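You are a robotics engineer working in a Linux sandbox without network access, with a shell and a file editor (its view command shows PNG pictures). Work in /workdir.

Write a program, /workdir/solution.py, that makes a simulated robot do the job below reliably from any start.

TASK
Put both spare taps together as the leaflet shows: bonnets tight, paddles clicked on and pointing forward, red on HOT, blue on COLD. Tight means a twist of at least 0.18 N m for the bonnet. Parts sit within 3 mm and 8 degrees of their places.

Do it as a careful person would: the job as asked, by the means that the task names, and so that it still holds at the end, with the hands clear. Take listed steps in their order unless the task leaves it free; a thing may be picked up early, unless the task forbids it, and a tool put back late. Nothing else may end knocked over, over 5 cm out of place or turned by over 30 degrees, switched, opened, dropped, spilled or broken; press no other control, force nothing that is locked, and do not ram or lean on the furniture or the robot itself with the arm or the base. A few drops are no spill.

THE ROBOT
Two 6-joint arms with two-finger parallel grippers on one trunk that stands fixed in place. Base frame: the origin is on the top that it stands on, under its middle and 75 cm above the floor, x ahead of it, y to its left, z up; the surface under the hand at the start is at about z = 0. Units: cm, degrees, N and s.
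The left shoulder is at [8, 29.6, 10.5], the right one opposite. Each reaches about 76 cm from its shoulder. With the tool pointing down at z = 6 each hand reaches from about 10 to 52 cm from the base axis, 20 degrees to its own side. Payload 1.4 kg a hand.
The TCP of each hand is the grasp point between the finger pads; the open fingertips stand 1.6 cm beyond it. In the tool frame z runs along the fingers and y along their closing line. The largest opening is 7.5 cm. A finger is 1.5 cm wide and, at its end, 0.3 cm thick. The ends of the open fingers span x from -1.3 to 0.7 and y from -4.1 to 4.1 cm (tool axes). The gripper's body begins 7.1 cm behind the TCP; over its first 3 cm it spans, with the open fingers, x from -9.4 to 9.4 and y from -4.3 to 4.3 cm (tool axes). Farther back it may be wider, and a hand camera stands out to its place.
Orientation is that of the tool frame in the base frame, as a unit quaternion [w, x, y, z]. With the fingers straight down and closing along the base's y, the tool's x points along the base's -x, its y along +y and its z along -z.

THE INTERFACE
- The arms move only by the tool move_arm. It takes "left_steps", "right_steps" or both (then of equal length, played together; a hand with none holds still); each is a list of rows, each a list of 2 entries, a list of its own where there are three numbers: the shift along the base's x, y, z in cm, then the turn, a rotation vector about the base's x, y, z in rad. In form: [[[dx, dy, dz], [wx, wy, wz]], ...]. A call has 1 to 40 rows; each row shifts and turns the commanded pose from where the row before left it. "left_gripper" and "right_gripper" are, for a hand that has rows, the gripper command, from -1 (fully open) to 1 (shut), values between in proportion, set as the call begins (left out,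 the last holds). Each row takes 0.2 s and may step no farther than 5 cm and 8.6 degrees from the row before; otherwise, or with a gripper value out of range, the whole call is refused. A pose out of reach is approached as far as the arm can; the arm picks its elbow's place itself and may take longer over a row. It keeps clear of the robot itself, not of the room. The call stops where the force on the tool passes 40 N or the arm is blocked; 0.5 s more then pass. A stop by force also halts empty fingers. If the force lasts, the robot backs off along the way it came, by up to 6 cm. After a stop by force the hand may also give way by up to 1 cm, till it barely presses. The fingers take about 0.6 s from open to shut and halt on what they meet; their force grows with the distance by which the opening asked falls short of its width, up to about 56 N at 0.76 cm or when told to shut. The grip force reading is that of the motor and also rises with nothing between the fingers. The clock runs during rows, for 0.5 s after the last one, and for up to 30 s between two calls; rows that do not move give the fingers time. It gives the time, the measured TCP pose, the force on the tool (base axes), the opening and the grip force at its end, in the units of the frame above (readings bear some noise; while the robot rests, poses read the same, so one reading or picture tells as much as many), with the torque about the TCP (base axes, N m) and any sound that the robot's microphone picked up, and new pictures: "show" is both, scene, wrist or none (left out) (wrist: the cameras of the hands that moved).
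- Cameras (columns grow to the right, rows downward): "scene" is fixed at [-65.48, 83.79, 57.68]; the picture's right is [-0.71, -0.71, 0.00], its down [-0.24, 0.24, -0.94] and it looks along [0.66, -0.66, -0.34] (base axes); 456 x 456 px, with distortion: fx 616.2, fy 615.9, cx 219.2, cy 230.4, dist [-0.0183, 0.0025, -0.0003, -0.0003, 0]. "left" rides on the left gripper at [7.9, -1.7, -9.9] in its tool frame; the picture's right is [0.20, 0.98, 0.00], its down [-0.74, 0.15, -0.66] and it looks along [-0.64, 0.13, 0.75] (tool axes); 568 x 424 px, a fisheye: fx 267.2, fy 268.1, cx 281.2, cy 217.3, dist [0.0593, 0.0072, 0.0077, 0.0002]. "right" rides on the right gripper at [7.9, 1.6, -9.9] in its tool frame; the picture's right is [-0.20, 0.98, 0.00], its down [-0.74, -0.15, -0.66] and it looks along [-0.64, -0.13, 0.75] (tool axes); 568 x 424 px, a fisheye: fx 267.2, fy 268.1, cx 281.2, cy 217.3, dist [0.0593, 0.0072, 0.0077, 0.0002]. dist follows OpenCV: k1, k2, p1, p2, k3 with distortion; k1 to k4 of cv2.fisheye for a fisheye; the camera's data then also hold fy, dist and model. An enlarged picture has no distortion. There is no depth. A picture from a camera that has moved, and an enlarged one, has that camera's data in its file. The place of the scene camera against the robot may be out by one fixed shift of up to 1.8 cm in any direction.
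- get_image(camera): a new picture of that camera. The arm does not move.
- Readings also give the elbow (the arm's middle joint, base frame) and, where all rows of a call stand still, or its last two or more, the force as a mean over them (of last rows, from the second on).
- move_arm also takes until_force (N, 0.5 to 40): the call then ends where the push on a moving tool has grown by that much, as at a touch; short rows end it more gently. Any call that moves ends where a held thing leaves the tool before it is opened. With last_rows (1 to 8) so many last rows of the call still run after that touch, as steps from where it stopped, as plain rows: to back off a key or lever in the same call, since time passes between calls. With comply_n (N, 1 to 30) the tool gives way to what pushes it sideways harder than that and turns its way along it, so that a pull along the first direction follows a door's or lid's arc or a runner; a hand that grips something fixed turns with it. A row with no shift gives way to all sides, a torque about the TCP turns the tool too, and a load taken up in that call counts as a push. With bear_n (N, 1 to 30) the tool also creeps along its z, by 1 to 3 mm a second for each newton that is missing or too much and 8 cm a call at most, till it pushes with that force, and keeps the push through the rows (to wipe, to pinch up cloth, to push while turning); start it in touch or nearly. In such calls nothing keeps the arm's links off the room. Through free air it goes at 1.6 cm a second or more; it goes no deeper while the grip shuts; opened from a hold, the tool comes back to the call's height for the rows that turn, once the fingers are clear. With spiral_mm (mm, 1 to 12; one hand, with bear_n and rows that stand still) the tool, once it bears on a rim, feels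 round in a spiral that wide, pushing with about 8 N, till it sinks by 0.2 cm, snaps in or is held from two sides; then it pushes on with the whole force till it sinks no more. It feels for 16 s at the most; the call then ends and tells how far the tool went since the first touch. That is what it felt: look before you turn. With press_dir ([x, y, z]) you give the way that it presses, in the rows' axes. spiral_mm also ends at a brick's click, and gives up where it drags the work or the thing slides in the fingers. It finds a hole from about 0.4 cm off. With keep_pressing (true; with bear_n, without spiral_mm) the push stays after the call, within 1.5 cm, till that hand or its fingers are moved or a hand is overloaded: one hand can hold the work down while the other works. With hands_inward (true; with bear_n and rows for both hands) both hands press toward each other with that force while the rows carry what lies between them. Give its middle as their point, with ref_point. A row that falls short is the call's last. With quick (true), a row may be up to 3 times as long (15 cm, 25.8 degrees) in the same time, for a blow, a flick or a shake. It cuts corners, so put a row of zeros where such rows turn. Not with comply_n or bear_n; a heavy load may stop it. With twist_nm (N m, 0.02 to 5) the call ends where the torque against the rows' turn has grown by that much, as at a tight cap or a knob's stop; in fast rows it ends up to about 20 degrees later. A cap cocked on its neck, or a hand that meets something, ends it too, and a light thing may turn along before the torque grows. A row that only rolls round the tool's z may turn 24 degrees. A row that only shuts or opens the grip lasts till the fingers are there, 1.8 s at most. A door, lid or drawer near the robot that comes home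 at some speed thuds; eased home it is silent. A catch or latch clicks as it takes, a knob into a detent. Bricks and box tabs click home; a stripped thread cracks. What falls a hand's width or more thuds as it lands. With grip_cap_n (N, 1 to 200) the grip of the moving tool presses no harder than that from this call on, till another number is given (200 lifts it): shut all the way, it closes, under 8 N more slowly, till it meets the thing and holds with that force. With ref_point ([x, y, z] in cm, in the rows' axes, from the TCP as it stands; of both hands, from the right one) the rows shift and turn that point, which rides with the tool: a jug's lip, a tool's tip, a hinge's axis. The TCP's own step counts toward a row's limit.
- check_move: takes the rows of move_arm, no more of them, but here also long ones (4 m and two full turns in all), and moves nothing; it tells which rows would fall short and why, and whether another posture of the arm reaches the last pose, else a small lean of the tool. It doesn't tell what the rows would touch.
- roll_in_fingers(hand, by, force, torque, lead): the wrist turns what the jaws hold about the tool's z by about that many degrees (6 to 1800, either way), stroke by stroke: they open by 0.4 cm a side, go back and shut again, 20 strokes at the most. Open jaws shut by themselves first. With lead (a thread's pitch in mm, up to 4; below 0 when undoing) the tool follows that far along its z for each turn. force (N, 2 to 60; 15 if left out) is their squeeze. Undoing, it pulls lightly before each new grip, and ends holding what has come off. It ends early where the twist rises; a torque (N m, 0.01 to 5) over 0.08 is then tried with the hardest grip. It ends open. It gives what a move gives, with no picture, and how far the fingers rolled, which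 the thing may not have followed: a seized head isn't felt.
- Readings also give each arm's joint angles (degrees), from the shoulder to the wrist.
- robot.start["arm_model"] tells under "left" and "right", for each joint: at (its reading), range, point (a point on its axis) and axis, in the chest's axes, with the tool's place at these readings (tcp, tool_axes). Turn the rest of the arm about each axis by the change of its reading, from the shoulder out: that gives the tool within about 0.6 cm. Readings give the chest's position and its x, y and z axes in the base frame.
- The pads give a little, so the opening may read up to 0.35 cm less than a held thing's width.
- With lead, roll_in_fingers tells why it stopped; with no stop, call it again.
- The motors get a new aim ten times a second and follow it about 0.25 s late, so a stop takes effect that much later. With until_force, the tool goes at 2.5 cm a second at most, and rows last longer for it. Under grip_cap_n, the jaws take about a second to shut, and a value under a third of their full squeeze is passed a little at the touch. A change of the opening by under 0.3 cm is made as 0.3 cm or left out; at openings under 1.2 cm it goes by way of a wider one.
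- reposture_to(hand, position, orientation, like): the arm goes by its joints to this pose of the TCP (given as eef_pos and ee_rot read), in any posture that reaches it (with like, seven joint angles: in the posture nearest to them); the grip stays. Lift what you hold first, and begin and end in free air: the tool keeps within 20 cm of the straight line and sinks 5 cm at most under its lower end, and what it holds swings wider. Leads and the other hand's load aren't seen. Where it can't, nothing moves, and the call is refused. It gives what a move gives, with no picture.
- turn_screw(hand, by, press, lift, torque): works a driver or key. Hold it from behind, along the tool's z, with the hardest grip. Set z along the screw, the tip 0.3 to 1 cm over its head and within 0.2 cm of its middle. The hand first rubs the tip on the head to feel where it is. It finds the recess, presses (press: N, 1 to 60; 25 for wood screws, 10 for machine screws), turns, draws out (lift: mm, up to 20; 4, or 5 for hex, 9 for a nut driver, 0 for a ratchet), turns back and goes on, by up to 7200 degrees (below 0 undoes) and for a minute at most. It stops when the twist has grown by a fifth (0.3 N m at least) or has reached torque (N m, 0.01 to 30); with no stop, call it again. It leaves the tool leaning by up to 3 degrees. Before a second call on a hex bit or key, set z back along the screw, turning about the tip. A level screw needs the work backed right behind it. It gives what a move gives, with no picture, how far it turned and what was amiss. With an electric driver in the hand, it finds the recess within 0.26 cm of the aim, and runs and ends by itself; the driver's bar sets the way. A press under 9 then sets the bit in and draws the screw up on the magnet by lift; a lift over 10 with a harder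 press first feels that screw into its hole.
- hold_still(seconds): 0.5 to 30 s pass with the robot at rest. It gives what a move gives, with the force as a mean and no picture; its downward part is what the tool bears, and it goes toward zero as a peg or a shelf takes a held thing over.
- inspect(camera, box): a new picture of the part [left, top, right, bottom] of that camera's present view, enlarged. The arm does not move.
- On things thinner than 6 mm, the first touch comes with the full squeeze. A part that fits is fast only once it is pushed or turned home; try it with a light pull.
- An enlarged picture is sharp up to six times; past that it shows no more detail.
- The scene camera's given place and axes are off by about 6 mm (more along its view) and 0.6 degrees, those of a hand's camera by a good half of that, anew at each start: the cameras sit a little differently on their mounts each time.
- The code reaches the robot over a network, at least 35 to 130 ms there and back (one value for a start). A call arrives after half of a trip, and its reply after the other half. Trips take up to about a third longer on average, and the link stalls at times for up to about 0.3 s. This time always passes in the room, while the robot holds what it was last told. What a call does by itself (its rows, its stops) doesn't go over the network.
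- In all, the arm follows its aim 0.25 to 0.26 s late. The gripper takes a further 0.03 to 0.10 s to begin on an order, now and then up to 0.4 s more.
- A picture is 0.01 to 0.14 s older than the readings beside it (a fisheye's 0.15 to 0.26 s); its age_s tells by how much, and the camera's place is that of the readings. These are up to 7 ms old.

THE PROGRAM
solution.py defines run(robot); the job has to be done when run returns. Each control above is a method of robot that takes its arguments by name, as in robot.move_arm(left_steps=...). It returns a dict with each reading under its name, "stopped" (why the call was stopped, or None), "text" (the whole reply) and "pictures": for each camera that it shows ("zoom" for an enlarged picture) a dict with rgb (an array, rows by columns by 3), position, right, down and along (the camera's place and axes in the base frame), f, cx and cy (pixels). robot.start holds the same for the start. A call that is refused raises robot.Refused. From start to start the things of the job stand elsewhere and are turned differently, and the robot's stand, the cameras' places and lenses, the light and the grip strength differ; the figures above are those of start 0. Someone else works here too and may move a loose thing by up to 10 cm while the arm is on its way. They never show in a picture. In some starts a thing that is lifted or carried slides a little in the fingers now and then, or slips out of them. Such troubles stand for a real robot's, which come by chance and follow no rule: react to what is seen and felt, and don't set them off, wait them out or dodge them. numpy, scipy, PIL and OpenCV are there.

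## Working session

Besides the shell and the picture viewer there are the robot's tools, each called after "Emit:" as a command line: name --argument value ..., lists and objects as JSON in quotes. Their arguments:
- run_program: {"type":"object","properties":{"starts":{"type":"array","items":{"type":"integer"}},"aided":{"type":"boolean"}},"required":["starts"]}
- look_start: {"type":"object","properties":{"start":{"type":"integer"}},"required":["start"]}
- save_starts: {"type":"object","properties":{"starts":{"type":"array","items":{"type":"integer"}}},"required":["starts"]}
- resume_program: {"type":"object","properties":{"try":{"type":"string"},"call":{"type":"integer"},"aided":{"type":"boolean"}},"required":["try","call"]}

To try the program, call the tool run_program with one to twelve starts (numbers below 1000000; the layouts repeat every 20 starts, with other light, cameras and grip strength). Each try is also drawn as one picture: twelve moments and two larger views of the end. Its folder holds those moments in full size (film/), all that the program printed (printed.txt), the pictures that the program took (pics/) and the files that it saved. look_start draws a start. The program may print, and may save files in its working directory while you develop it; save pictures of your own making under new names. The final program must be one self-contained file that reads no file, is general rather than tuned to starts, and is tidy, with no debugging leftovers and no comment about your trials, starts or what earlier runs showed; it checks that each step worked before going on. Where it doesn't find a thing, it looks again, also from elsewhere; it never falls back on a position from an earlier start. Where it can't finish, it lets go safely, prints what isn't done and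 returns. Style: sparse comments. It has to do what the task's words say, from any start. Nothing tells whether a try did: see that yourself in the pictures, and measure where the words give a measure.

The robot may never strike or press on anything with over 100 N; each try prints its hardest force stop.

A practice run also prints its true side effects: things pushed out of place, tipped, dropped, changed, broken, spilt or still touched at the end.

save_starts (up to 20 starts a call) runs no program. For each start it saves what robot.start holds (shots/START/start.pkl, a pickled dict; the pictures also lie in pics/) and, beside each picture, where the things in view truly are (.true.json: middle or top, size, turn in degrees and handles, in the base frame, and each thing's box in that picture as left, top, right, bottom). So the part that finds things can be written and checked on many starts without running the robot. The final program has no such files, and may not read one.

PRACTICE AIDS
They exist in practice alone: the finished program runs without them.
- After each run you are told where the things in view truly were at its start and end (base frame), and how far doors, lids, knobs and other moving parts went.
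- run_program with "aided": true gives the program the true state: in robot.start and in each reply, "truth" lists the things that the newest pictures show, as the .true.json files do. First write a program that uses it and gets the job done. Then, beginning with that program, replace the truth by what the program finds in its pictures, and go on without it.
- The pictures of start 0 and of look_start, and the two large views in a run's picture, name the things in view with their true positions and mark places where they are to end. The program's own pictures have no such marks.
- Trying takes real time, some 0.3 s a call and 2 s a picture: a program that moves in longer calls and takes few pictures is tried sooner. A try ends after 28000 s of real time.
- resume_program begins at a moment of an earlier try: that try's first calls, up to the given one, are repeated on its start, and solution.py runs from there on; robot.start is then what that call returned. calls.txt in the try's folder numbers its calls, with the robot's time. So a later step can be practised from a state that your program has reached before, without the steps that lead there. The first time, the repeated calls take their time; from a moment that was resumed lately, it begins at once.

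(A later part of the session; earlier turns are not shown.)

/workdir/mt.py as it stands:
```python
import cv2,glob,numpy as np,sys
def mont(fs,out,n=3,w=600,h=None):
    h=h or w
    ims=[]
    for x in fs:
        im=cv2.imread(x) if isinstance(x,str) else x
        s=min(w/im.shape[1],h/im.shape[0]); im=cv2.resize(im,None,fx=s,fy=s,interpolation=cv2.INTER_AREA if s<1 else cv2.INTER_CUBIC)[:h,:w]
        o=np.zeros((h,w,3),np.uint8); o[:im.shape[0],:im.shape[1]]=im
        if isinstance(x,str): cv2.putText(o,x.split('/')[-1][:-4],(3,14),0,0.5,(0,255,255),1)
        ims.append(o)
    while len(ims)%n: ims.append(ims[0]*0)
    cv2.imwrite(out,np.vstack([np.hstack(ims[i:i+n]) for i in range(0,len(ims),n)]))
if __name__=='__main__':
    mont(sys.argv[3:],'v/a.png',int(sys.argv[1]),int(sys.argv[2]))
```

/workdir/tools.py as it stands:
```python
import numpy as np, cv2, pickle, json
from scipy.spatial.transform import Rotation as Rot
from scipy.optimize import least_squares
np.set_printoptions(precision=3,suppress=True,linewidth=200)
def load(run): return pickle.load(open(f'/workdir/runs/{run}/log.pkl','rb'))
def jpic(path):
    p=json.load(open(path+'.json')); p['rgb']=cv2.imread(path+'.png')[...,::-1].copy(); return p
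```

```bash
cd /workdir; cat src/e_scene.py src/f_find.py
```

```text
# ---------------------------------------------------------------- the scene

def skin(walls):
    """Points all over round walls."""
    return np.vstack([ring(r, z, 0.3)[:, :3] for r, z0, z1 in walls for z in np.linspace(z0, z1, int((z1 - z0) / 0.6) + 2)])


class Kind:
    """A sort of thing. leans are those of its axis in the ways that it can rest; it rights itself from topple.

    The fingers hold it, width apart and with force, at the first of grips when it stands and at the second when it lies.
    Going onto a tap, its foot passes the heights entry, aim (for the last look), release, and seat (where it ends).
    """

    def __init__(self, name, shape, tint, leans=(0,), topple=18, width=0.0, force=0, grips=(0, 0), heights=(0,) * 4):
        self.name, self.shape, self.tint = name, shape, tint
        self.leans, self.topple = np.array(leans) * DEG, topple * DEG
        self.width, self.force, self.grips = width, force, grips
        self.entry, self.aim, self.release, self.seat = heights
        self.round = shape is not PADDLE
        edges = shape.fixed[:, :3]
        self.height = edges[:, 2].max()
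        self.middle = (edges.min(0) + edges.max(0)) / 2
        self.radius = norm(edges - self.middle).max()
        self.skin = np.vstack([skin(shape.walls), edges[::3], (0, 0, 0)])
        self.least = 0.26 if shape.wiry else 0.55
        self.gape = max(2.2, width + 1.3)

    def resting(self, R, point):
        """Its pose, turned by R, with its middle over a point and its lowest spot at that point's height."""
        return pose(R, point - np.r_[(R @ self.middle)[:2], (self.skin @ R[2]).min()])

    def postures(self, leans, step=15 * DEG):
        for lean in leans:
            standing = self.round and abs(np.sin(lean)) < 0.1
            span = np.pi if self.name == "spring" else 2 * np.pi
            for yaw in [0.0] if standing else np.arange(0, span - 0.01, step):
                yield turn(yaw * UP) @ turn([0, lean, 0])


KINDS = {kind.name: kind for kind in (
    Kind("seal cup", CUP, "orange", (0, 90, 180), 18, 1.9, 4, (1.6, 1.15), (RIM, 7.5, 6.45, 4.7)),
    Kind("valve stem", STEM, "plain", (0, 100.6), 6, 0.6, 15, (3.15, 3.0), (RIM, 7.4, 5.55, 5.55)),
    Kind("spring", SPRING, "plain", (0, 90), 18, 1.2, 8, (1.0, 1.0), (9.95, 10.3, 7.15, 6.87)),
    Kind("bonnet", BONNET, "plain", (0, 90, 180), 18, 3.35, 25, (1.35, 1.4), (9.95, 8.4, 6.8, 6.02)),
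    Kind("red paddle", PADDLE, "red", (0, 164.4), 18, 1.8, 50, (0.72, 0.8), (9.95, 10.3, 8.8, 8.7)),
    Kind("blue paddle", PADDLE, "blue", (0, 164.4), 18, 1.8, 50, (0.72, 0.8), (9.95, 10.3, 8.8, 8.7)))}
STUDS = [(kind, pose(p=(-7.47, s * y, BOARD_TOP))) for s in (1, -1)
         for kind, y in ((Kind("socket", SOCKET, "green"), 19.45), (Kind("peg", PEG, "green"), 24.95))]


class Thing:
    """score is how well its edges met a picture's on average; evidence also counts how many did, trust all sightings."""

    def __init__(self, kind, T, score=1.0, evidence=0.0):
        self.kind, self.T, self.score, self.evidence = kind, T, score, evidence
        self.trust, self.misses = evidence, 0

    @property
    def middle(self):
        return apply(self.T, self.kind.middle)

    @property
    def solids(self):
        return placed(self.T, self.kind.shape.solids)


def strongest(things):
    return max(filter(None, things), key=lambda thing: thing.evidence, default=None)


HOLDER_SKIN = np.vstack(
    [rectangle(-5, 5, -10, 10, z, 0.5, ANY)[:, :3] for z in (1.0, 1.7)]
    + [rectangle(2.9, 3.8, -8.5, 8.5, z, 0.5, ANY)[:, :3] for z in np.linspace(2.5, 5.85, 5)]
    + [at + np.vstack([skin([(1.35, 4.2, RIM), (1.65, 5.75, 6.05), (0.55, 2.6, 4.2)]),
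                       rectangle(1.3, 3, -0.7, 0.7, 5.6, 0.4, ANY)[:, :3]]) for at in TAPS.values()])
BOARD_SKIN = rectangle(-12.5, 12.5, -28.95, 28.95, BOARD_TOP, 0.35, ANY)[:, :3]
CAMERA = np.array([(7.9 - 0.65 * a + 0.76 * b, y, -9.95 + 0.76 * a + 0.65 * b)
                   for a in (1.0, -2.6) for b in (1.4, -1.4) for y in (3.3, -3.3)])
STALK = np.array(list(itertools.product((-7.5, 0), (-2.9, 2.9), (-10, -15))))
PALM_CORNERS = np.array(list(itertools.product((-9.4, 1.1), (-4.5, 4.5), (-10, -4.85))))
BODY = [PALM, hull(CAMERA), hull(np.vstack([STALK, CAMERA[4:]]))]
# Behind the board and beside it stand things that the arms must keep off (board's axes).
FAR_LIMIT, SIDE_LIMIT = 14.7, -62.0


@functools.cache
def finger_sweep(narrow, wide):
    return [hull(np.vstack([(np.array(p) + [0, o / 2, 0]) * [1, s, 1] for o in (narrow, wide)]))
            for p in FINGER_PARTS for s in (1, -1)]


class Scene:
    """What is known to stand on the table."""

    def __init__(self, calibration):
        self.calibration = calibration
        self.holder_on_board = np.eye(4)
        self.things = []
        self.fitted = {name: [] for name in TAPS}

    @property
    def board(self):
        return self.calibration.board

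    @property
    def holder(self):
        return self.board @ self.holder_on_board

    def tap(self, name):
        return self.holder @ pose(p=TAPS[name])

    def seat(self, kind, name, height=None):
        return self.tap(name) @ pose(turn(np.pi * UP), (0, 0, kind.seat if height is None else height))

    def built(self):
        return [Thing(kind, self.seat(kind, name)) for name in TAPS for kind in self.fitted[name]]

    def enter(self, thing, close):
        """Adds a sighting. It replaces what was thought to be there if it is from close by or clearer."""
        twins = [t for t in self.things if norm(t.middle - thing.middle) < (0.8 + t.kind.radius / 2 if t.kind is thing.kind else 1.0)]
        best = thing if close else strongest([thing, *twins])
        same = [t for t in (thing, *twins) if t.kind is best.kind]
        best.trust, best.misses = sum(t.trust for t in same), max(t.misses for t in same)
        self.things = [t for t in self.things if t not in twins] + [best]

    def likeliest(self, kind, count):
        things = [t for t in self.things if t.kind is kind and t.misses < 3]
        return sorted(things, key=lambda t: -t.trust / (1 + t.misses))[:count]

    def studs(self):
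        return [Thing(kind, self.board @ T) for kind, T in STUDS]

    def landmarks(self):
        on_holder = np.vstack([LABELS] + [moved(pose(p=at), BORE) for name, at in TAPS.items() if not self.fitted[name]])
        return Shape([BOARD, moved(self.holder_on_board, on_holder)], solids=placed(self.holder_on_board, HOLDER_SOLIDS[1:]))

    def blocks(self):
        """The holder and what is fitted to it, as solids."""
        return placed(self.holder, HOLDER_SOLIDS) + [s for thing in self.built() for s in thing.solids]

    def obstacles(self, skip=None):
        things = [t for t in self.things + self.built() + self.studs() if t is not skip]
        fixed = [apply(self.holder, HOLDER_SKIN), apply(self.board, BOARD_SKIN)]
        return np.vstack(fixed + [apply(t.T, t.kind.skin) for t in things])

    def floor(self, points, grow=0.0):
        on_board = np.all(np.abs(apply(inv(self.board), points)[..., :2]) < np.add((12.5, 28.95), grow), -1)
        on_holder = np.all(np.abs(apply(inv(self.holder), points)[..., :2]) < np.add((5, 10), grow), -1)
        return np.where(on_holder, 1.7, BOARD_TOP * on_board)

    def grounded(self, point):
        return np.r_[point[:2], self.floor(point)]

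    def room(self, arm, T, points, fingers, load=()):
        """The least clearance of a hand at T, and of its load, from the points, the floor and the limits."""
        wrist = apply(T, WRIST)
        across = unit(np.cross(UP, wrist - arm.base))
        motor = wrist + 9.3 * unit(np.cross(T[:3, 2], across))
        corners = np.vstack([apply(T, np.vstack([PALM_CORNERS, CAMERA])),
                             [motor + 3 * d for d in (across, -across, T[:3, 2], -T[:3, 2])]])
        local = apply(inv(self.board), corners)
        bounds = min(FAR_LIMIT - local[:, 0].max(), local[:, 1].min() - SIDE_LIMIT,
                     (corners[:, 2] - self.floor(corners, 0.5)).min() - 0.3)
        near = apply(inv(T), points)
        near = near[(np.abs(near[:, 1]) < 7) & (np.abs(near[:, 0]) < 13) & (near[:, 2] < 8)]
        if not len(near):
            return min(bounds, 2.0)
        return min(bounds, 2.0, clearance(near, [*fingers, *load]), clearance(near, BODY) - 0.4)

# ---------------------------------------------------------------- finding things

TINTS = {"orange": (0.48, -0.03), "red": (0.66, -0.36), "blue": (-0.42, -0.12), "plain": (-0.04, 0.0), "green": (-0.1, 0.13)}


def tint_names(colours):
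    return np.array(list(TINTS))[norm(colours[..., None, :2] - np.array(list(TINTS.values()))).argmin(-1)]


def erase_board(view, scene):
    """Mutes the edges of the board and its label, and wipes off the lettering, which looks much like a spring."""
    view.known, view.cache = np.zeros((*view.rgb.shape[:2], 2), np.float32), {}
    for edge in moved(scene.board, np.vstack([BOARD, BOARD[:-30] - [0, 0, 0.4, 0, 0, 0, 0]])):
        ends = view.project(edge[:3] + np.outer((-0.45, 0.45), edge[3:6]))
        if view.inside(ends, -20).all():
            a = 2 * heading(ends[1] - ends[0])
            cv2.line(view.known, *ends.round().astype(int).tolist(), (-np.cos(a), -np.sin(a)), int(0.2 * view.scale(edge[:3])) + 9)
    corners = apply(scene.board, [(-12.15, -2.9, 0.5), (-10.75, -2.9, 0.5), (-10.75, 2.9, 0.5), (-12.15, 2.9, 0.5)])
    label = cv2.fillPoly(np.zeros(view.rgb.shape[:2], np.uint8), [view.project(corners).clip(-2000, 2000).astype(np.int32)], 1) > 0
    if label.sum() > 200:
        size = 2 * int(0.3 * view.scale(corners.mean(0))) + 3
        paper = label & (cv2.medianBlur(view.rgb, size).mean(2) > 0.65 * np.percentile(view.rgb[label].mean(1), 80))
        wiped = cv2.morphologyEx(view.rgb, cv2.MORPH_CLOSE, np.ones((size // 2, size // 2)))
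        view.rgb = np.where(paper[..., None], wiped, view.rgb)


def seeds(view, scene):
    """Pixels round which sharp edges run all ways that the board and the holder do not explain, or colour shows."""
    step = 0.16
    frame = np.array([(0, 0), (1, 0), (0, 1), (1, 1)]) * view.size
    corners = apply(inv(scene.board), view.on_plane(frame, BOARD_TOP))[:, :2].clip((-24, -50), (14.5, 50))
    x, y = np.meshgrid(*(np.arange(a, b + step, step) for a, b in zip(corners.min(0), corners.max(0))))
    points = apply(scene.board, np.dstack([x, y, np.full(x.shape, BOARD_TOP)]))
    uv = view.project(points)
    free = view.inside(uv)
    studs = [s for thing in scene.studs() for s in thing.solids]
    free[free] = ~hidden(points[free], view.eye, view.blocks + scene.blocks() + studs, 0.3)
    busy = 0.15 * cv2.GaussianBlur(1.0 * free * (norm(chroma(view.sample(uv, 1.5))) > 0.35), (0, 0), 0.8 / step)
    for sigma in (1.0, 1.5):
        grain = view.grain(sigma, fine=True)
        edges = view.sample(uv, 0, np.dstack([grain, norm(grain)]) * (norm(grain) ** 2)[..., None])
        edges = cv2.GaussianBlur(edges * free[..., None], (0, 0), 0.55 / step)
        busy += (edges[..., 2] - 0.75 * norm(edges[..., :2])) / 2
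    peaks = (busy >= cv2.dilate(busy, np.ones((11, 11)))) & (busy > 0.05)
    return uv[peaks][np.argsort(-busy[peaks])[:24]]


def refine(view, kind, T, doubt, blocks=(), reaches=(8, 6, 4, 3, 3)):
    """Fits a resting thing. doubt is in its place (level, in height), its yaw and its tilt."""
    level, height, yaw, tilt = doubt
    if kind.round and abs(T[2, 2]) > 0.9:
        yaw = 1e-3
    spread = carried(inv(T) @ pose(p=apply(T, kind.middle)), [level, level, height, tilt, tilt, yaw])
    return fit([view], kind.shape, T, spread, reaches, blocks)[0]


def slid(view, shape, T, middle, reach, blocks=()):
    """A pose shifted on the level by up to about reach, to where the shape meets the picture's edges best."""
    centre = apply(T, middle)
    scale = view.scale(centre)
    sigma = (1.0 if shape.wiry else 2.0) + 0.5 * (scale > 35)
    shift, support = view.slide(shape, T, 8 * np.ceil(reach * scale / 8), blocks, sigma)
    return shifted(T, view.on_plane(view.project(centre) + shift, centre[2]) - centre), support


def judged(view, kind, T, blocks):
    agreement = view.agreement(kind.shape, T, blocks, 1.0 if kind.shape.wiry else 1.5)
    uv = view.outline(kind.shape, T, blocks)[1]
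    spots = len(np.unique(np.round(uv / (0.14 * view.scale(T[:3, 3]))), axis=0))
    return Thing(kind, T, agreement.mean(), (agreement.mean() - kind.least + 0.15) * spots * (0.5 if kind.shape.wiry else 1))


def match(view, scene, kind, pixel, leans, reach, blocks):
    """The resting Thing of a kind that best explains the edges near a pixel, or None."""
    point = scene.grounded(view.on_plane(pixel, scene.floor(view.on_plane(pixel, 1.0)) + min(kind.height / 2, 1.3)))
    tries = [slid(view, kind.shape, kind.resting(R, point), kind.middle, reach, blocks) for R in kind.postures(leans)]
    found = []
    for T, support in sorted(tries, key=lambda pair: -pair[1])[:3]:
        if support > 0.6 * kind.least:
            centre = apply(T, kind.middle)
            lift = scene.floor(apply(T, kind.grips[1] * UP)) - point[2]
            T = shifted(T, view.on_plane(view.project(centre), centre[2] + lift) - centre)
            T = refine(view, kind, T, (0.5, 0.12, 0.15, 0.002 if kind.round else 0.05), blocks, (6, 4, 3))
            thing = judged(view, kind, T, blocks)
            if thing.score > kind.least and covers(view, thing, pixel, 0.4):
                tint = tint_names(view.tint(kind.shape, T, blocks))
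                if tint == kind.tint or (tint, kind.shape) in (("green", STEM), ("green", SPRING)):
                    found.append(thing)
    return strongest(found)


def covers(view, thing, pixel, margin):
    return hidden(view.on_plane(pixel, -1.0)[None], view.eye, thing.solids, margin)[0]


def shown(view, thing, blocks):
    """The share of a thing that a view would show."""
    points = apply(thing.T, thing.kind.skin)
    return np.mean(view.inside(view.project(points)) & ~hidden(points, view.eye, view.blocks + blocks, 0.0))


def sight(view, scene):
    """All the parts that an enlarged view shows."""
    erase_board(view, scene)
    found, blocks = [], scene.blocks()
    for pixel in seeds(view, scene):
        if any(covers(view, thing, pixel, 0.25) for thing in found):
            continue
        patch = pixel + 0.6 * view.scale(view.on_plane(pixel, 1.0)) * np.mgrid[-1:1:7j, -1:1:7j].reshape(2, -1).T
        names = tint_names(chroma(view.sample(patch, 1.5)))
        tints = [t for t in ("orange", "red", "blue") if np.mean(names == t) > 0.15] or ["plain"]
        kinds = [kind for kind in KINDS.values() if kind.tint in tints]
        hiding = blocks + [s for thing in found for s in thing.solids]
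        best = strongest(match(view, scene, kind, pixel, kind.leans[:1], kind.radius + 0.2, hiding) for kind in kinds)
        if best is None or best.score < best.kind.least + 0.15:
            best = strongest([best] + [match(view, scene, kind, pixel, kind.leans[1:], kind.radius + 0.2, hiding) for kind in kinds])
        if best and not any(norm(best.middle - other.middle) < 1.0 for other in found + scene.studs()):
            found.append(best)
    return [thing for thing in found if shown(view, thing, blocks) > 0.6]


def relocate(view, scene, thing, reach):
    """A resting thing as a close view shows it near where it was, or None."""
    kind, T = thing.kind, thing.T
    erase_board(view, scene)
    blocks = scene.blocks() + [s for other in scene.things if other is not thing and other.score > 0.6 for s in other.solids]
    T = slid(view, kind.shape, T, kind.middle, reach, blocks)[0]
    T = refine(view, kind, T, (0.5, 0.05 if kind.shape.wiry else 0.15, 0.15, 0.002 if kind.round else 0.06), blocks)
    seen = judged(view, kind, T, blocks)
    return seen if seen.score > kind.least else None


def find_held(view, arm, lifted):
    """Measures how the part sits in the fingers; once lifted, it may have slid down or swung. Tells if it was seen."""
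    tool, kind = arm.pose, arm.held.kind
    pivot, T = shifted(tool, 1.15 * tool[:3, 2]), tool @ arm.held.T
    across = [x * tool[:3, 0] for x in np.arange(-0.45, 0.01 if lifted else 0.46, 0.075)]
    shifts = across + [-d * UP for d in np.arange(0.1, 1.21, 0.1)] * lifted
    swings = np.array([0, 4, -4, 9, -9, 15, -15, 24, -24] if lifted else [0]) * DEG

    def merit(way):
        return judged(view, kind, shifted(about(pivot, [0, way[1], 0]) @ T, way[0]), ()).score - 0.08 * norm(way[0]) - 0.3 * abs(way[1])

    shift, swing = max(itertools.product(shifts, swings), key=merit)
    T = shifted(about(pivot, [0, swing, 0]) @ T, shift)
    doubt = [0.04, 0.02, 0.1] if lifted else [0.15, 0.02, 0.04]
    spread = carried(inv(T) @ pivot, doubt + [0.6 * DEG, 2 * DEG, (1 if kind.round else 5) * DEG])
    seen = judged(view, kind, fit([view], kind.shape, T, spread, (7, 5, 4, 3))[0], ())
    if seen.score < 0.8 * kind.least:
        return False
    arm.held = Thing(kind, inv(tool) @ seen.T, seen.score)
    return True


def find_tap(view, scene, name, tap, blocks):
    """The pose of a tap's foot, from a close view of its body or, once that is on, of its bonnet."""
    fitted = scene.fitted[name]
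    shape, height = (BONNET, KINDS["bonnet"].seat) if KINDS["bonnet"] in fitted else (TAP, 0.0)
    blocks = blocks + [s for kind in fitted if kind.shape is not shape for s in placed(shifted(tap, kind.seat * UP), kind.shape.solids)]
    T = slid(view, shape, shifted(tap, height * UP), (0, 0, 6.5 - height), 0.6, blocks)[0]
    T = fit([view], shape, T, [0.5, 0.5, 0.07, 0.003, 0.003, 0.001], (8, 6, 4, 3, 3), blocks)[0]
    if view.support(shape, T, blocks, 1.5) < 0.45:
        raise Trouble(f"the {name} tap is not where it was")
    return pose(tap[:3, :3], apply(T, (0, 0, 6.5 - height)) - 6.5 * UP)


def find_bonnet(view, scene, name, tap):
    """The pose of a tap's foot and the height of its bonnet, wherever that is on the thread."""
    blocks = placed(shifted(tap, KINDS["valve stem"].seat * UP), STEM.solids)
    both = [Shape([moved(pose(p=z * UP), BONNET.fixed), TAP.fixed], [(1.69, z, z + 2.55), *TAP.walls]) for z in np.arange(5.9, 7.0, 0.15)]
    (T, _), shape = max(((slid(view, shape, tap, 7 * UP, 0.5, blocks), shape) for shape in both), key=lambda pair: pair[0][1])
    bonnet = shifted(T, shape.walls[0][1] * UP)
    T = fit([view], TAP, T, [0.1, 0.1, 0.05, 0.003, 0.003, 0.001], (6, 4, 3, 3), placed(bonnet, BONNET.solids))[0]
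    bonnet[:2, 3] = apply(T, 6.5 * UP)[:2]
    bonnet = fit([view], BONNET, bonnet, [0.03, 0.03, 0.3, 0.01, 0.01, 0.001], (8, 6, 4, 3, 3), blocks)[0]
    if view.support(BONNET, bonnet, blocks, 1.5) < 0.45:
        raise Trouble(f"the {name} bonnet is not to be seen")
    return pose(tap[:3, :3], (*bonnet[:2, 3], T[2, 3])), bonnet[2, 3] - T[2, 3]


def find_on_tap(view, scene, kind, name, tap):
    """A part of a kind on a tap's axis, in the tap's axes, or None."""
    inner = [s for other in scene.fitted[name] if other is not kind for s in placed(pose(p=other.seat * UP), other.shape.solids)]
    blocks = placed(tap, TAP_WALL + inner)
    heights = np.arange(kind.seat - 0.3, kind.entry + 0.1, 0.08)
    best = strongest(judged(view, kind, tap @ pose(turn(np.pi * UP), z * UP), blocks) for z in heights)
    best = judged(view, kind, refine(view, kind, best.T, (0.03, 0.2, 0.1, 0.01), blocks, (6, 4, 3)), blocks)
    return Thing(kind, inv(tap) @ best.T, best.score) if best.score > 0.9 * kind.least else None
```

```bash
cd /workdir; cat src/g_plan.py; cat lib.py
```

```text
# ---------------------------------------------------------------- planning

HOVER = 4.5
RELAY = 1.0
PITCHES = np.array([0, 15, -15, 30, -31, 46]) * DEG
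FINGERTIP = np.array([(0.68, 0, 1.55), (-0.58, 0, 1.55)])
# A pose G of an arm with a part held in it: to pick that up, to fit it on a tap, or to put it down.
Step = collections.namedtuple("Step", "cost arm G held tap source", defaults=(None, None))


class Router:
    """Finds clear paths."""

    def __init__(self, scene):
        self.scene = scene

    def route(self, arm, goal, opening):
        """A clear path to a pose, as low as the things on the way allow."""
        start, points, fingers = arm.pose, self.scene.obstacles(), finger_sweep(0.0, round(opening, 1))
        load, hang = [], 1.7
        if arm.held:
            load, hang = arm.held.solids, max(hang, apply(arm.held.T, arm.held.kind.skin)[:, 2].max())
        ends = [self.scene.room(arm, T, points, fingers, load) for T in (start, goal)]
        for tuck, level in itertools.product((0, 6, -5, 12), (6.3, 9, 12.3)):
            path = self.lifted(arm, start, goal, level + hang, tuck)
            needed = [min(1.0, *(end - 0.1 + 0.15 * norm(T[:3, 3] - E[:3, 3]) for end, E in zip(ends, (start, goal))))
                      for T in path]
            if path and all(self.scene.room(arm, T, points, fingers, load) >= n for T, n in zip(path, needed)):
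                if arm.spares_itself(path):
                    return path
        raise Trouble(f"the {arm.name} arm finds no clear way")

    def lifted(self, arm, start, goal, z, tuck):
        """The arc between two poses, raised toward a height as far as the arm reaches, and tucked in halfway."""
        arc, path = [start] + arm.arc(start, goal), []
        if norm(goal[:2, 3] - start[:2, 3]) < 2.5 and not tuck:
            z = 0.0
        for i, T in enumerate(arc):
            bulge = np.sin(np.pi * i / (len(arc) - 1)) ** 2
            T = arm.unpolar(arm.polar(T) - bulge * np.r_[0, tuck, 0, 0, 0, 8 * DEG * (tuck > 0), 0])
            rises = np.r_[np.arange(z - T[2, 3], 0, -0.8), 0]
            T = next((U for U in (shifted(T, d * UP) for d in rises) if arm.reaches(U, DEG)), None)
            if T is None:
                return []
            path.append(T)
        return between(start, path[0]) + path[1:] + between(path[-1], goal)

    def lookout(self, arm, point, roll=0.0):
        """A pose from which the hand's camera sees a point clear of the fingers."""
        yaw, points = heading(point - arm.base) + roll, self.scene.obstacles()
        for pitch, z in itertools.product(np.array([0, 12, 24, 36]) * DEG, (16, 14)):
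            R = tool_turn(yaw, pitch)
            lens = R @ arm.drawn_mount[:3, 3]
            reach = (z + lens[2]) * np.tan(pitch + 20 * DEG)
            c = arm.polar(pose(R, np.r_[point[:2] - reach * np.array([np.cos(yaw), np.sin(yaw)]) - lens[:2], z]))
            T = arm.unpolar(np.r_[c[0], max(c[1], 20.5), c[2:]])
            if c[1] < 31 and arm.reaches(T) and self.scene.room(arm, T, points, finger_sweep(0.0, 7.5)) > 1:
                return T
        return None


def holds(thing, yaws):
    """The ways to hold a resting part: tool poses, each with the part in the tool's axes and a cost."""
    kind, T = thing.kind, thing.T
    lean = angle(T[:3, 2], UP)
    standing = np.sin(lean) < 0.5
    if not kind.round:
        level = T[:3, :3] @ turn([0, 0 if lean < 1 else -kind.leans[1], 0])
        frames = [(T, level @ turn(np.pi * UP), 0.0), (T, level, 1.5)]
    elif standing:
        frames = [(pose(turn(yaw * UP) @ turn([0, np.pi * (lean > 1), 0]), T[:3, 3]), turn(yaw * UP), 0.0) for yaw in yaws]
    else:
        ends = [(T[:3, 2], T[:3, 3])] + [(-T[:3, 2], apply(T, kind.height * UP))] * kind.shape.wiry
        frames = []
        for (axis, foot), s in itertools.product(ends, (1, -1)):
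            level = turn(heading(s * axis) * UP)
            frames.append((pose(level @ turn([0, s * angle(axis, UP), 0]), foot), level, 0.0))
    for (T, level, cost), pitch in itertools.product(frames, PITCHES):
        R = level @ tool_turn(0, pitch)
        anchor = (0.5 * np.sin(pitch) * standing - 0.25 * (cost > 0), 0, 1.15)
        G = pose(R, apply(T, kind.grips[int(lean > 0.8)] * UP) - R @ anchor)
        yield G, Thing(kind, inv(G) @ T), cost + abs(pitch) / (20 * DEG)


def simplest(steps):
    """The best of the Steps that steps(relays) gives, with no more relays than it takes to get an easy one."""
    found = []
    for relays in range(4):
        found += filter(None, steps(relays))
        if found and (relays or min(step.cost for step in found) < 5):
            return min(found, key=lambda step: step.cost)
    raise Trouble("no way found to get the part onto a tap")


class Plan:
    """Finds how a part gets onto one of some taps, by way of as few places to put it down as possible."""

    def __init__(self, scene, arms, kind, taps, source=None, setbacks=0):
        self.scene, self.arms, self.kind, self.taps = scene, arms, kind, taps
        self.least = 0.1 if setbacks < 4 else -0.05
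        self.whim, self.dice = min(0.6 * setbacks, 2.0), np.random.default_rng(setbacks)
        self.points = scene.obstacles(skip=source)
        self.blocks = scene.blocks()
        self.fingers = finger_sweep(kind.width, kind.gape)
        self.known = {}

    def remembered(self, find, arm, thing, relays):
        key = (find.__name__, arm, relays, *np.round(thing.T[:3].ravel() * 12))
            self.known[key] = find(arm, thing, relays)

    def strain(self, arm, G):
        """How far a pose lies from the arm's comfort; infinite out of reach. After setbacks, chance varies the choice."""
        p = G[:3, 3] - arm.base
        radius, roll = np.hypot(*p[:2]), abs(wrap(yaw_of(G) - heading(p)))
        if radius > 56 or not arm.reaches(G):
            return np.inf
        stretch = max(radius - 32, 20 - radius, 0) / 8
        return 0.5 * roll + 3 * max(roll - 100 * DEG, 0) + stretch + self.whim * self.dice.random()

    def squeeze(self, arm, G, rise):
        """How tight the straight way down to a pose is; infinite where it is barred or out of reach."""
        tips = apply(G, np.vstack([FINGERTIP + [0, y * self.kind.gape / 2, 0] for y in (1, -1)]))
        room = (tips[:, 2] - self.scene.floor(tips)).min() + 0.6
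        if room < 0.66 or not arm.reaches(shifted(G, rise * UP)):
            return np.inf
        for up in (0, rise / 2, rise):
            room = min(room, self.scene.room(arm, shifted(G, up * UP), self.points, self.fingers))
            if room < self.least:
                return np.inf
        return 5 * max(0.65 - room, 0)

    def cheapest(self, options, price, more=0.05):
        """The best Step that price makes of the options. Each begins with its cost so far; more is sure to be added."""
        best = None
        for cost, *option in sorted(options, key=lambda option: option[0]):
            if cost >= (best.cost - more if best else np.inf):
                break
            step = price(cost, *option)
            if step and step.cost < (best.cost if best else np.inf):
                if self.spared(step):
                    best = step
        return best

    def spared(self, step):
        return step.arm.spares_itself([shifted(step.G, HOVER * UP), step.G][step.tap is not None:])

    def pickup(self, arm, thing, relays):
        """The best grasp of a resting part, with one arm or (None) either."""
        def price(cost, arm, G, held):
            own = clearance(apply(held.T, self.kind.skin), finger_sweep(self.kind.width + 0.05, self.kind.gape))
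            if own < -0.04 or not (relays or self.remembered(self.onward, arm, held, 0)):
                return None
            tips = apply(G, FINGERTIP)
            lift = max(0.0, self.scene.floor(thing.middle) + 0.15 - tips[:, 2].min()) if thing.T[2, 2] < 0.9 else 0.0
            G, held = shifted(G, lift * UP), Thing(self.kind, inv(shifted(G, lift * UP)) @ G @ held.T)
            cost += self.squeeze(arm, G, HOVER)
            onward = cost < np.inf and self.remembered(self.onward, arm, held, relays)
            if not onward:
                return None
            eyes = [apply(G, arm.drawn_mount[:3, 3]) + up * UP for up in (0, HOVER)]
            unseen = sum(hidden(thing.middle[None], eye, self.blocks, 0.6)[0] for eye in eyes)
            return Step(cost + onward.cost + 3 * unseen, arm, G, held, source=thing)

        options = []
        for hand in [arm] if arm else self.arms:
            yaws = heading(thing.middle - hand.base) + np.arange(-120, 121, 15) * DEG
            options += [(cost + self.strain(hand, G), hand, G, held) for G, held, cost in holds(thing, yaws)]
        return self.cheapest(options, price, 0.3 + (RELAY + 2) * relays)

    def onward(self, arm, held, relays):
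        return self.putdown(arm, held, relays) if relays else self.fitting(arm, held)

    def fitting(self, arm, held):
        """The best pose that holds a part over a tap, at the height where it is let go."""
        def price(cost, G, name):
            rise = self.kind.entry + 0.7 - self.kind.release
            cost += self.squeeze(arm, shifted(G, 0.3 * UP), rise - 0.3)
            return Step(cost, arm, G, held, name)

        options = []
        for name in self.taps:
            seat = self.scene.seat(self.kind, name, self.kind.release)
            yaws = heading(seat[:3, 3] - arm.base) + np.pi + np.arange(-90, 91, 15) * DEG if self.kind.round else [0]
            for G in (seat @ pose(turn(yaw * UP)) @ inv(held.T) for yaw in yaws):
                if G[2, 2] < -np.cos(22 * DEG):
                    options.append((1.6 * self.strain(arm, G), G, name))
        return self.cheapest(options, price)

    def spots(self):
        """Free places on the board, the roomiest first."""
        x, y = np.meshgrid(np.arange(-10, 9, 1.0), np.arange(-26, 26.1, 1.0))
        keep = ((x > -9) | (np.abs(y) > 7)) & (np.maximum(np.abs(x) + 2, np.abs(y) - 3) > 7)
        spots = apply(self.scene.board, np.c_[x[keep], y[keep], np.full(keep.sum(), BOARD_TOP)])
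        room = cKDTree(self.points[self.points[:, 2] > 0.6, :2]).query(spots[:, :2])[0] - self.kind.radius
        chosen = []
        for i in np.argsort(-room):
            if room[i] > 1.0 and min(norm(spots[i] - arm.base) for arm in self.arms) > 22 and all(norm(spots[i] - spot) > 3.9 for spot, _ in chosen):
                chosen.append((spots[i], 0.3 * max(3.5 - room[i], 0)))
        return chosen

    def rests(self, arm, held):
        """The ways to put a held part down: a cost, the tool's pose, and the part as it will rest."""
        kind = self.kind
        for lean in {*kind.leans, *(-kind.leans * kind.round)}:
            posture = turn([0, lean, 0])
            R = posture @ held.T[:3, :3].T
            pitch = pitch_of(pose(R))
            short = np.clip(pitch, PITCHES.min(), PITCHES.max() + 3 * DEG) - pitch
            if abs(short) > kind.topple:
                continue
            for (spot, cost), yaw in itertools.product(self.spots, np.arange(0, 360, 30) * DEG):
                spin = turn(yaw * UP)
                G = kind.resting(spin @ R @ turn([0, -short, 0]) @ held.T[:3, :3], spot) @ inv(held.T)
                plain = kind.round and abs(np.sin(lean)) < 0.1
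                rest = Thing(kind, kind.resting(posture if plain else spin @ posture, spot))
                reach = min(norm(spot - self.scene.tap(name)[:3, 3]) for name in self.taps)
                yield cost + self.strain(arm, G) + reach / 25 + abs(short) / kind.topple + (abs(lean) > 0.1), G, rest

    def putdown(self, arm, held, relays):
        """A good place to put a held part down, from which it gets on with one relay less (any place, at -1)."""
        def price(cost, G, rest):
            onward = relays < 0 or self.remembered(self.pickup, None, rest, relays - 1)
            return onward and Step(cost + RELAY + getattr(onward, "cost", 0) + self.squeeze(arm, G, HOVER), arm, G, held)

        return self.cheapest(self.rests(arm, held), price, RELAY + 1.0)
from tools import *
import glob
for f in sorted(glob.glob('/workdir/src/[a-z]_*.py')): exec(compile(open(f).read(),f,'exec'))
from mt import mont
def overlay(v,items,k=1,gam=.7):
    im=(255*(v.rgb[...,::-1]/255.)**gam).astype(np.uint8)
    im=cv2.resize(im,None,fx=k,fy=k,interpolation=cv2.INTER_CUBIC) if k!=1 else im.copy()
    for it in items:
        shape,T=it[:2]; _,uv,n=v.outline(shape,T,*it[2:])
        for p in uv: cv2.circle(im,tuple(np.round(((p+.5)*k-.5)*16).astype(int)),12,(0,255,255),-1,cv2.LINE_AA,4)
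    return im
class FakeRobot:
    def __init__(s,start): s.start=start
class Log(list):
    def __init__(s,run):
        d=glob.glob(f'/workdir/runs/{run}*')[0] if not run.startswith('/') else run
        s.dir=d; super().__init__(pickle.load(open(d+'/log.pkl','rb')))
    def pic(s,i,key=None):
        ps=s[i][2]['pictures']; p=dict(ps[key] if key else list(ps.values())[0])
        if 'rgb' not in p: p['rgb']=cv2.imdecode(p['png'],1)
        return p
    def view(s,i):
        m=s[i][2]['view']; v=View(s.pic(i),m['T'].copy(),placed(m['tool'],hand_solids(m['opening']))); v.tool=m['tool']; v.meta=m; v.index=i; return v
    def views(s): return [i for i,e in enumerate(s) if 'view' in e[2]]
    def notes(s,tag=None): return [(i,e[1]) for i,e in enumerate(s) if e[0]=='note' and (tag is None or e[1]['tag']==tag)]
    def start(s):
        r=dict(s[0][2]); r['pictures']={k:s.pic(0,k) for k in r['pictures']}; return r
def bgr(v,gam=.7): return (255*(v.rgb[...,::-1]/255.)**gam).astype(np.uint8)
def tag(im,t):
    im=np.ascontiguousarray(im); cv2.putText(im,str(t),(4,20),0,.7,(0,255,255),2); return im
def truths(L,upto=None):
    out={}
    for e in L[:upto]:
        t=e[2].get('truth') or []
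        if isinstance(t,dict): t=sum((v['things'] if isinstance(v,dict) else v for v in t.values()),[])
        for th in t:
            l=out.setdefault(th['name'],[])
            if not any(norm(np.array(o['centre'])-th['centre'])<1 for o in l): l.append(th)
    return out
class Replay:
    class Refused(Exception): pass
    def __init__(s,L): s.L=L; s.i=0; s.start=L.start()
    def __getattr__(s,name):
        def call(**k):
            s.i+=1
            while s.L[s.i][0] in ('note',): s.i+=1
            assert s.L[s.i][0]==name,(s.i,name,s.L[s.i][0])
            r=dict(s.L[s.i][2]); r['pictures']={key:s.L.pic(s.i,key) for key in r['pictures']}; return r
        return call
```

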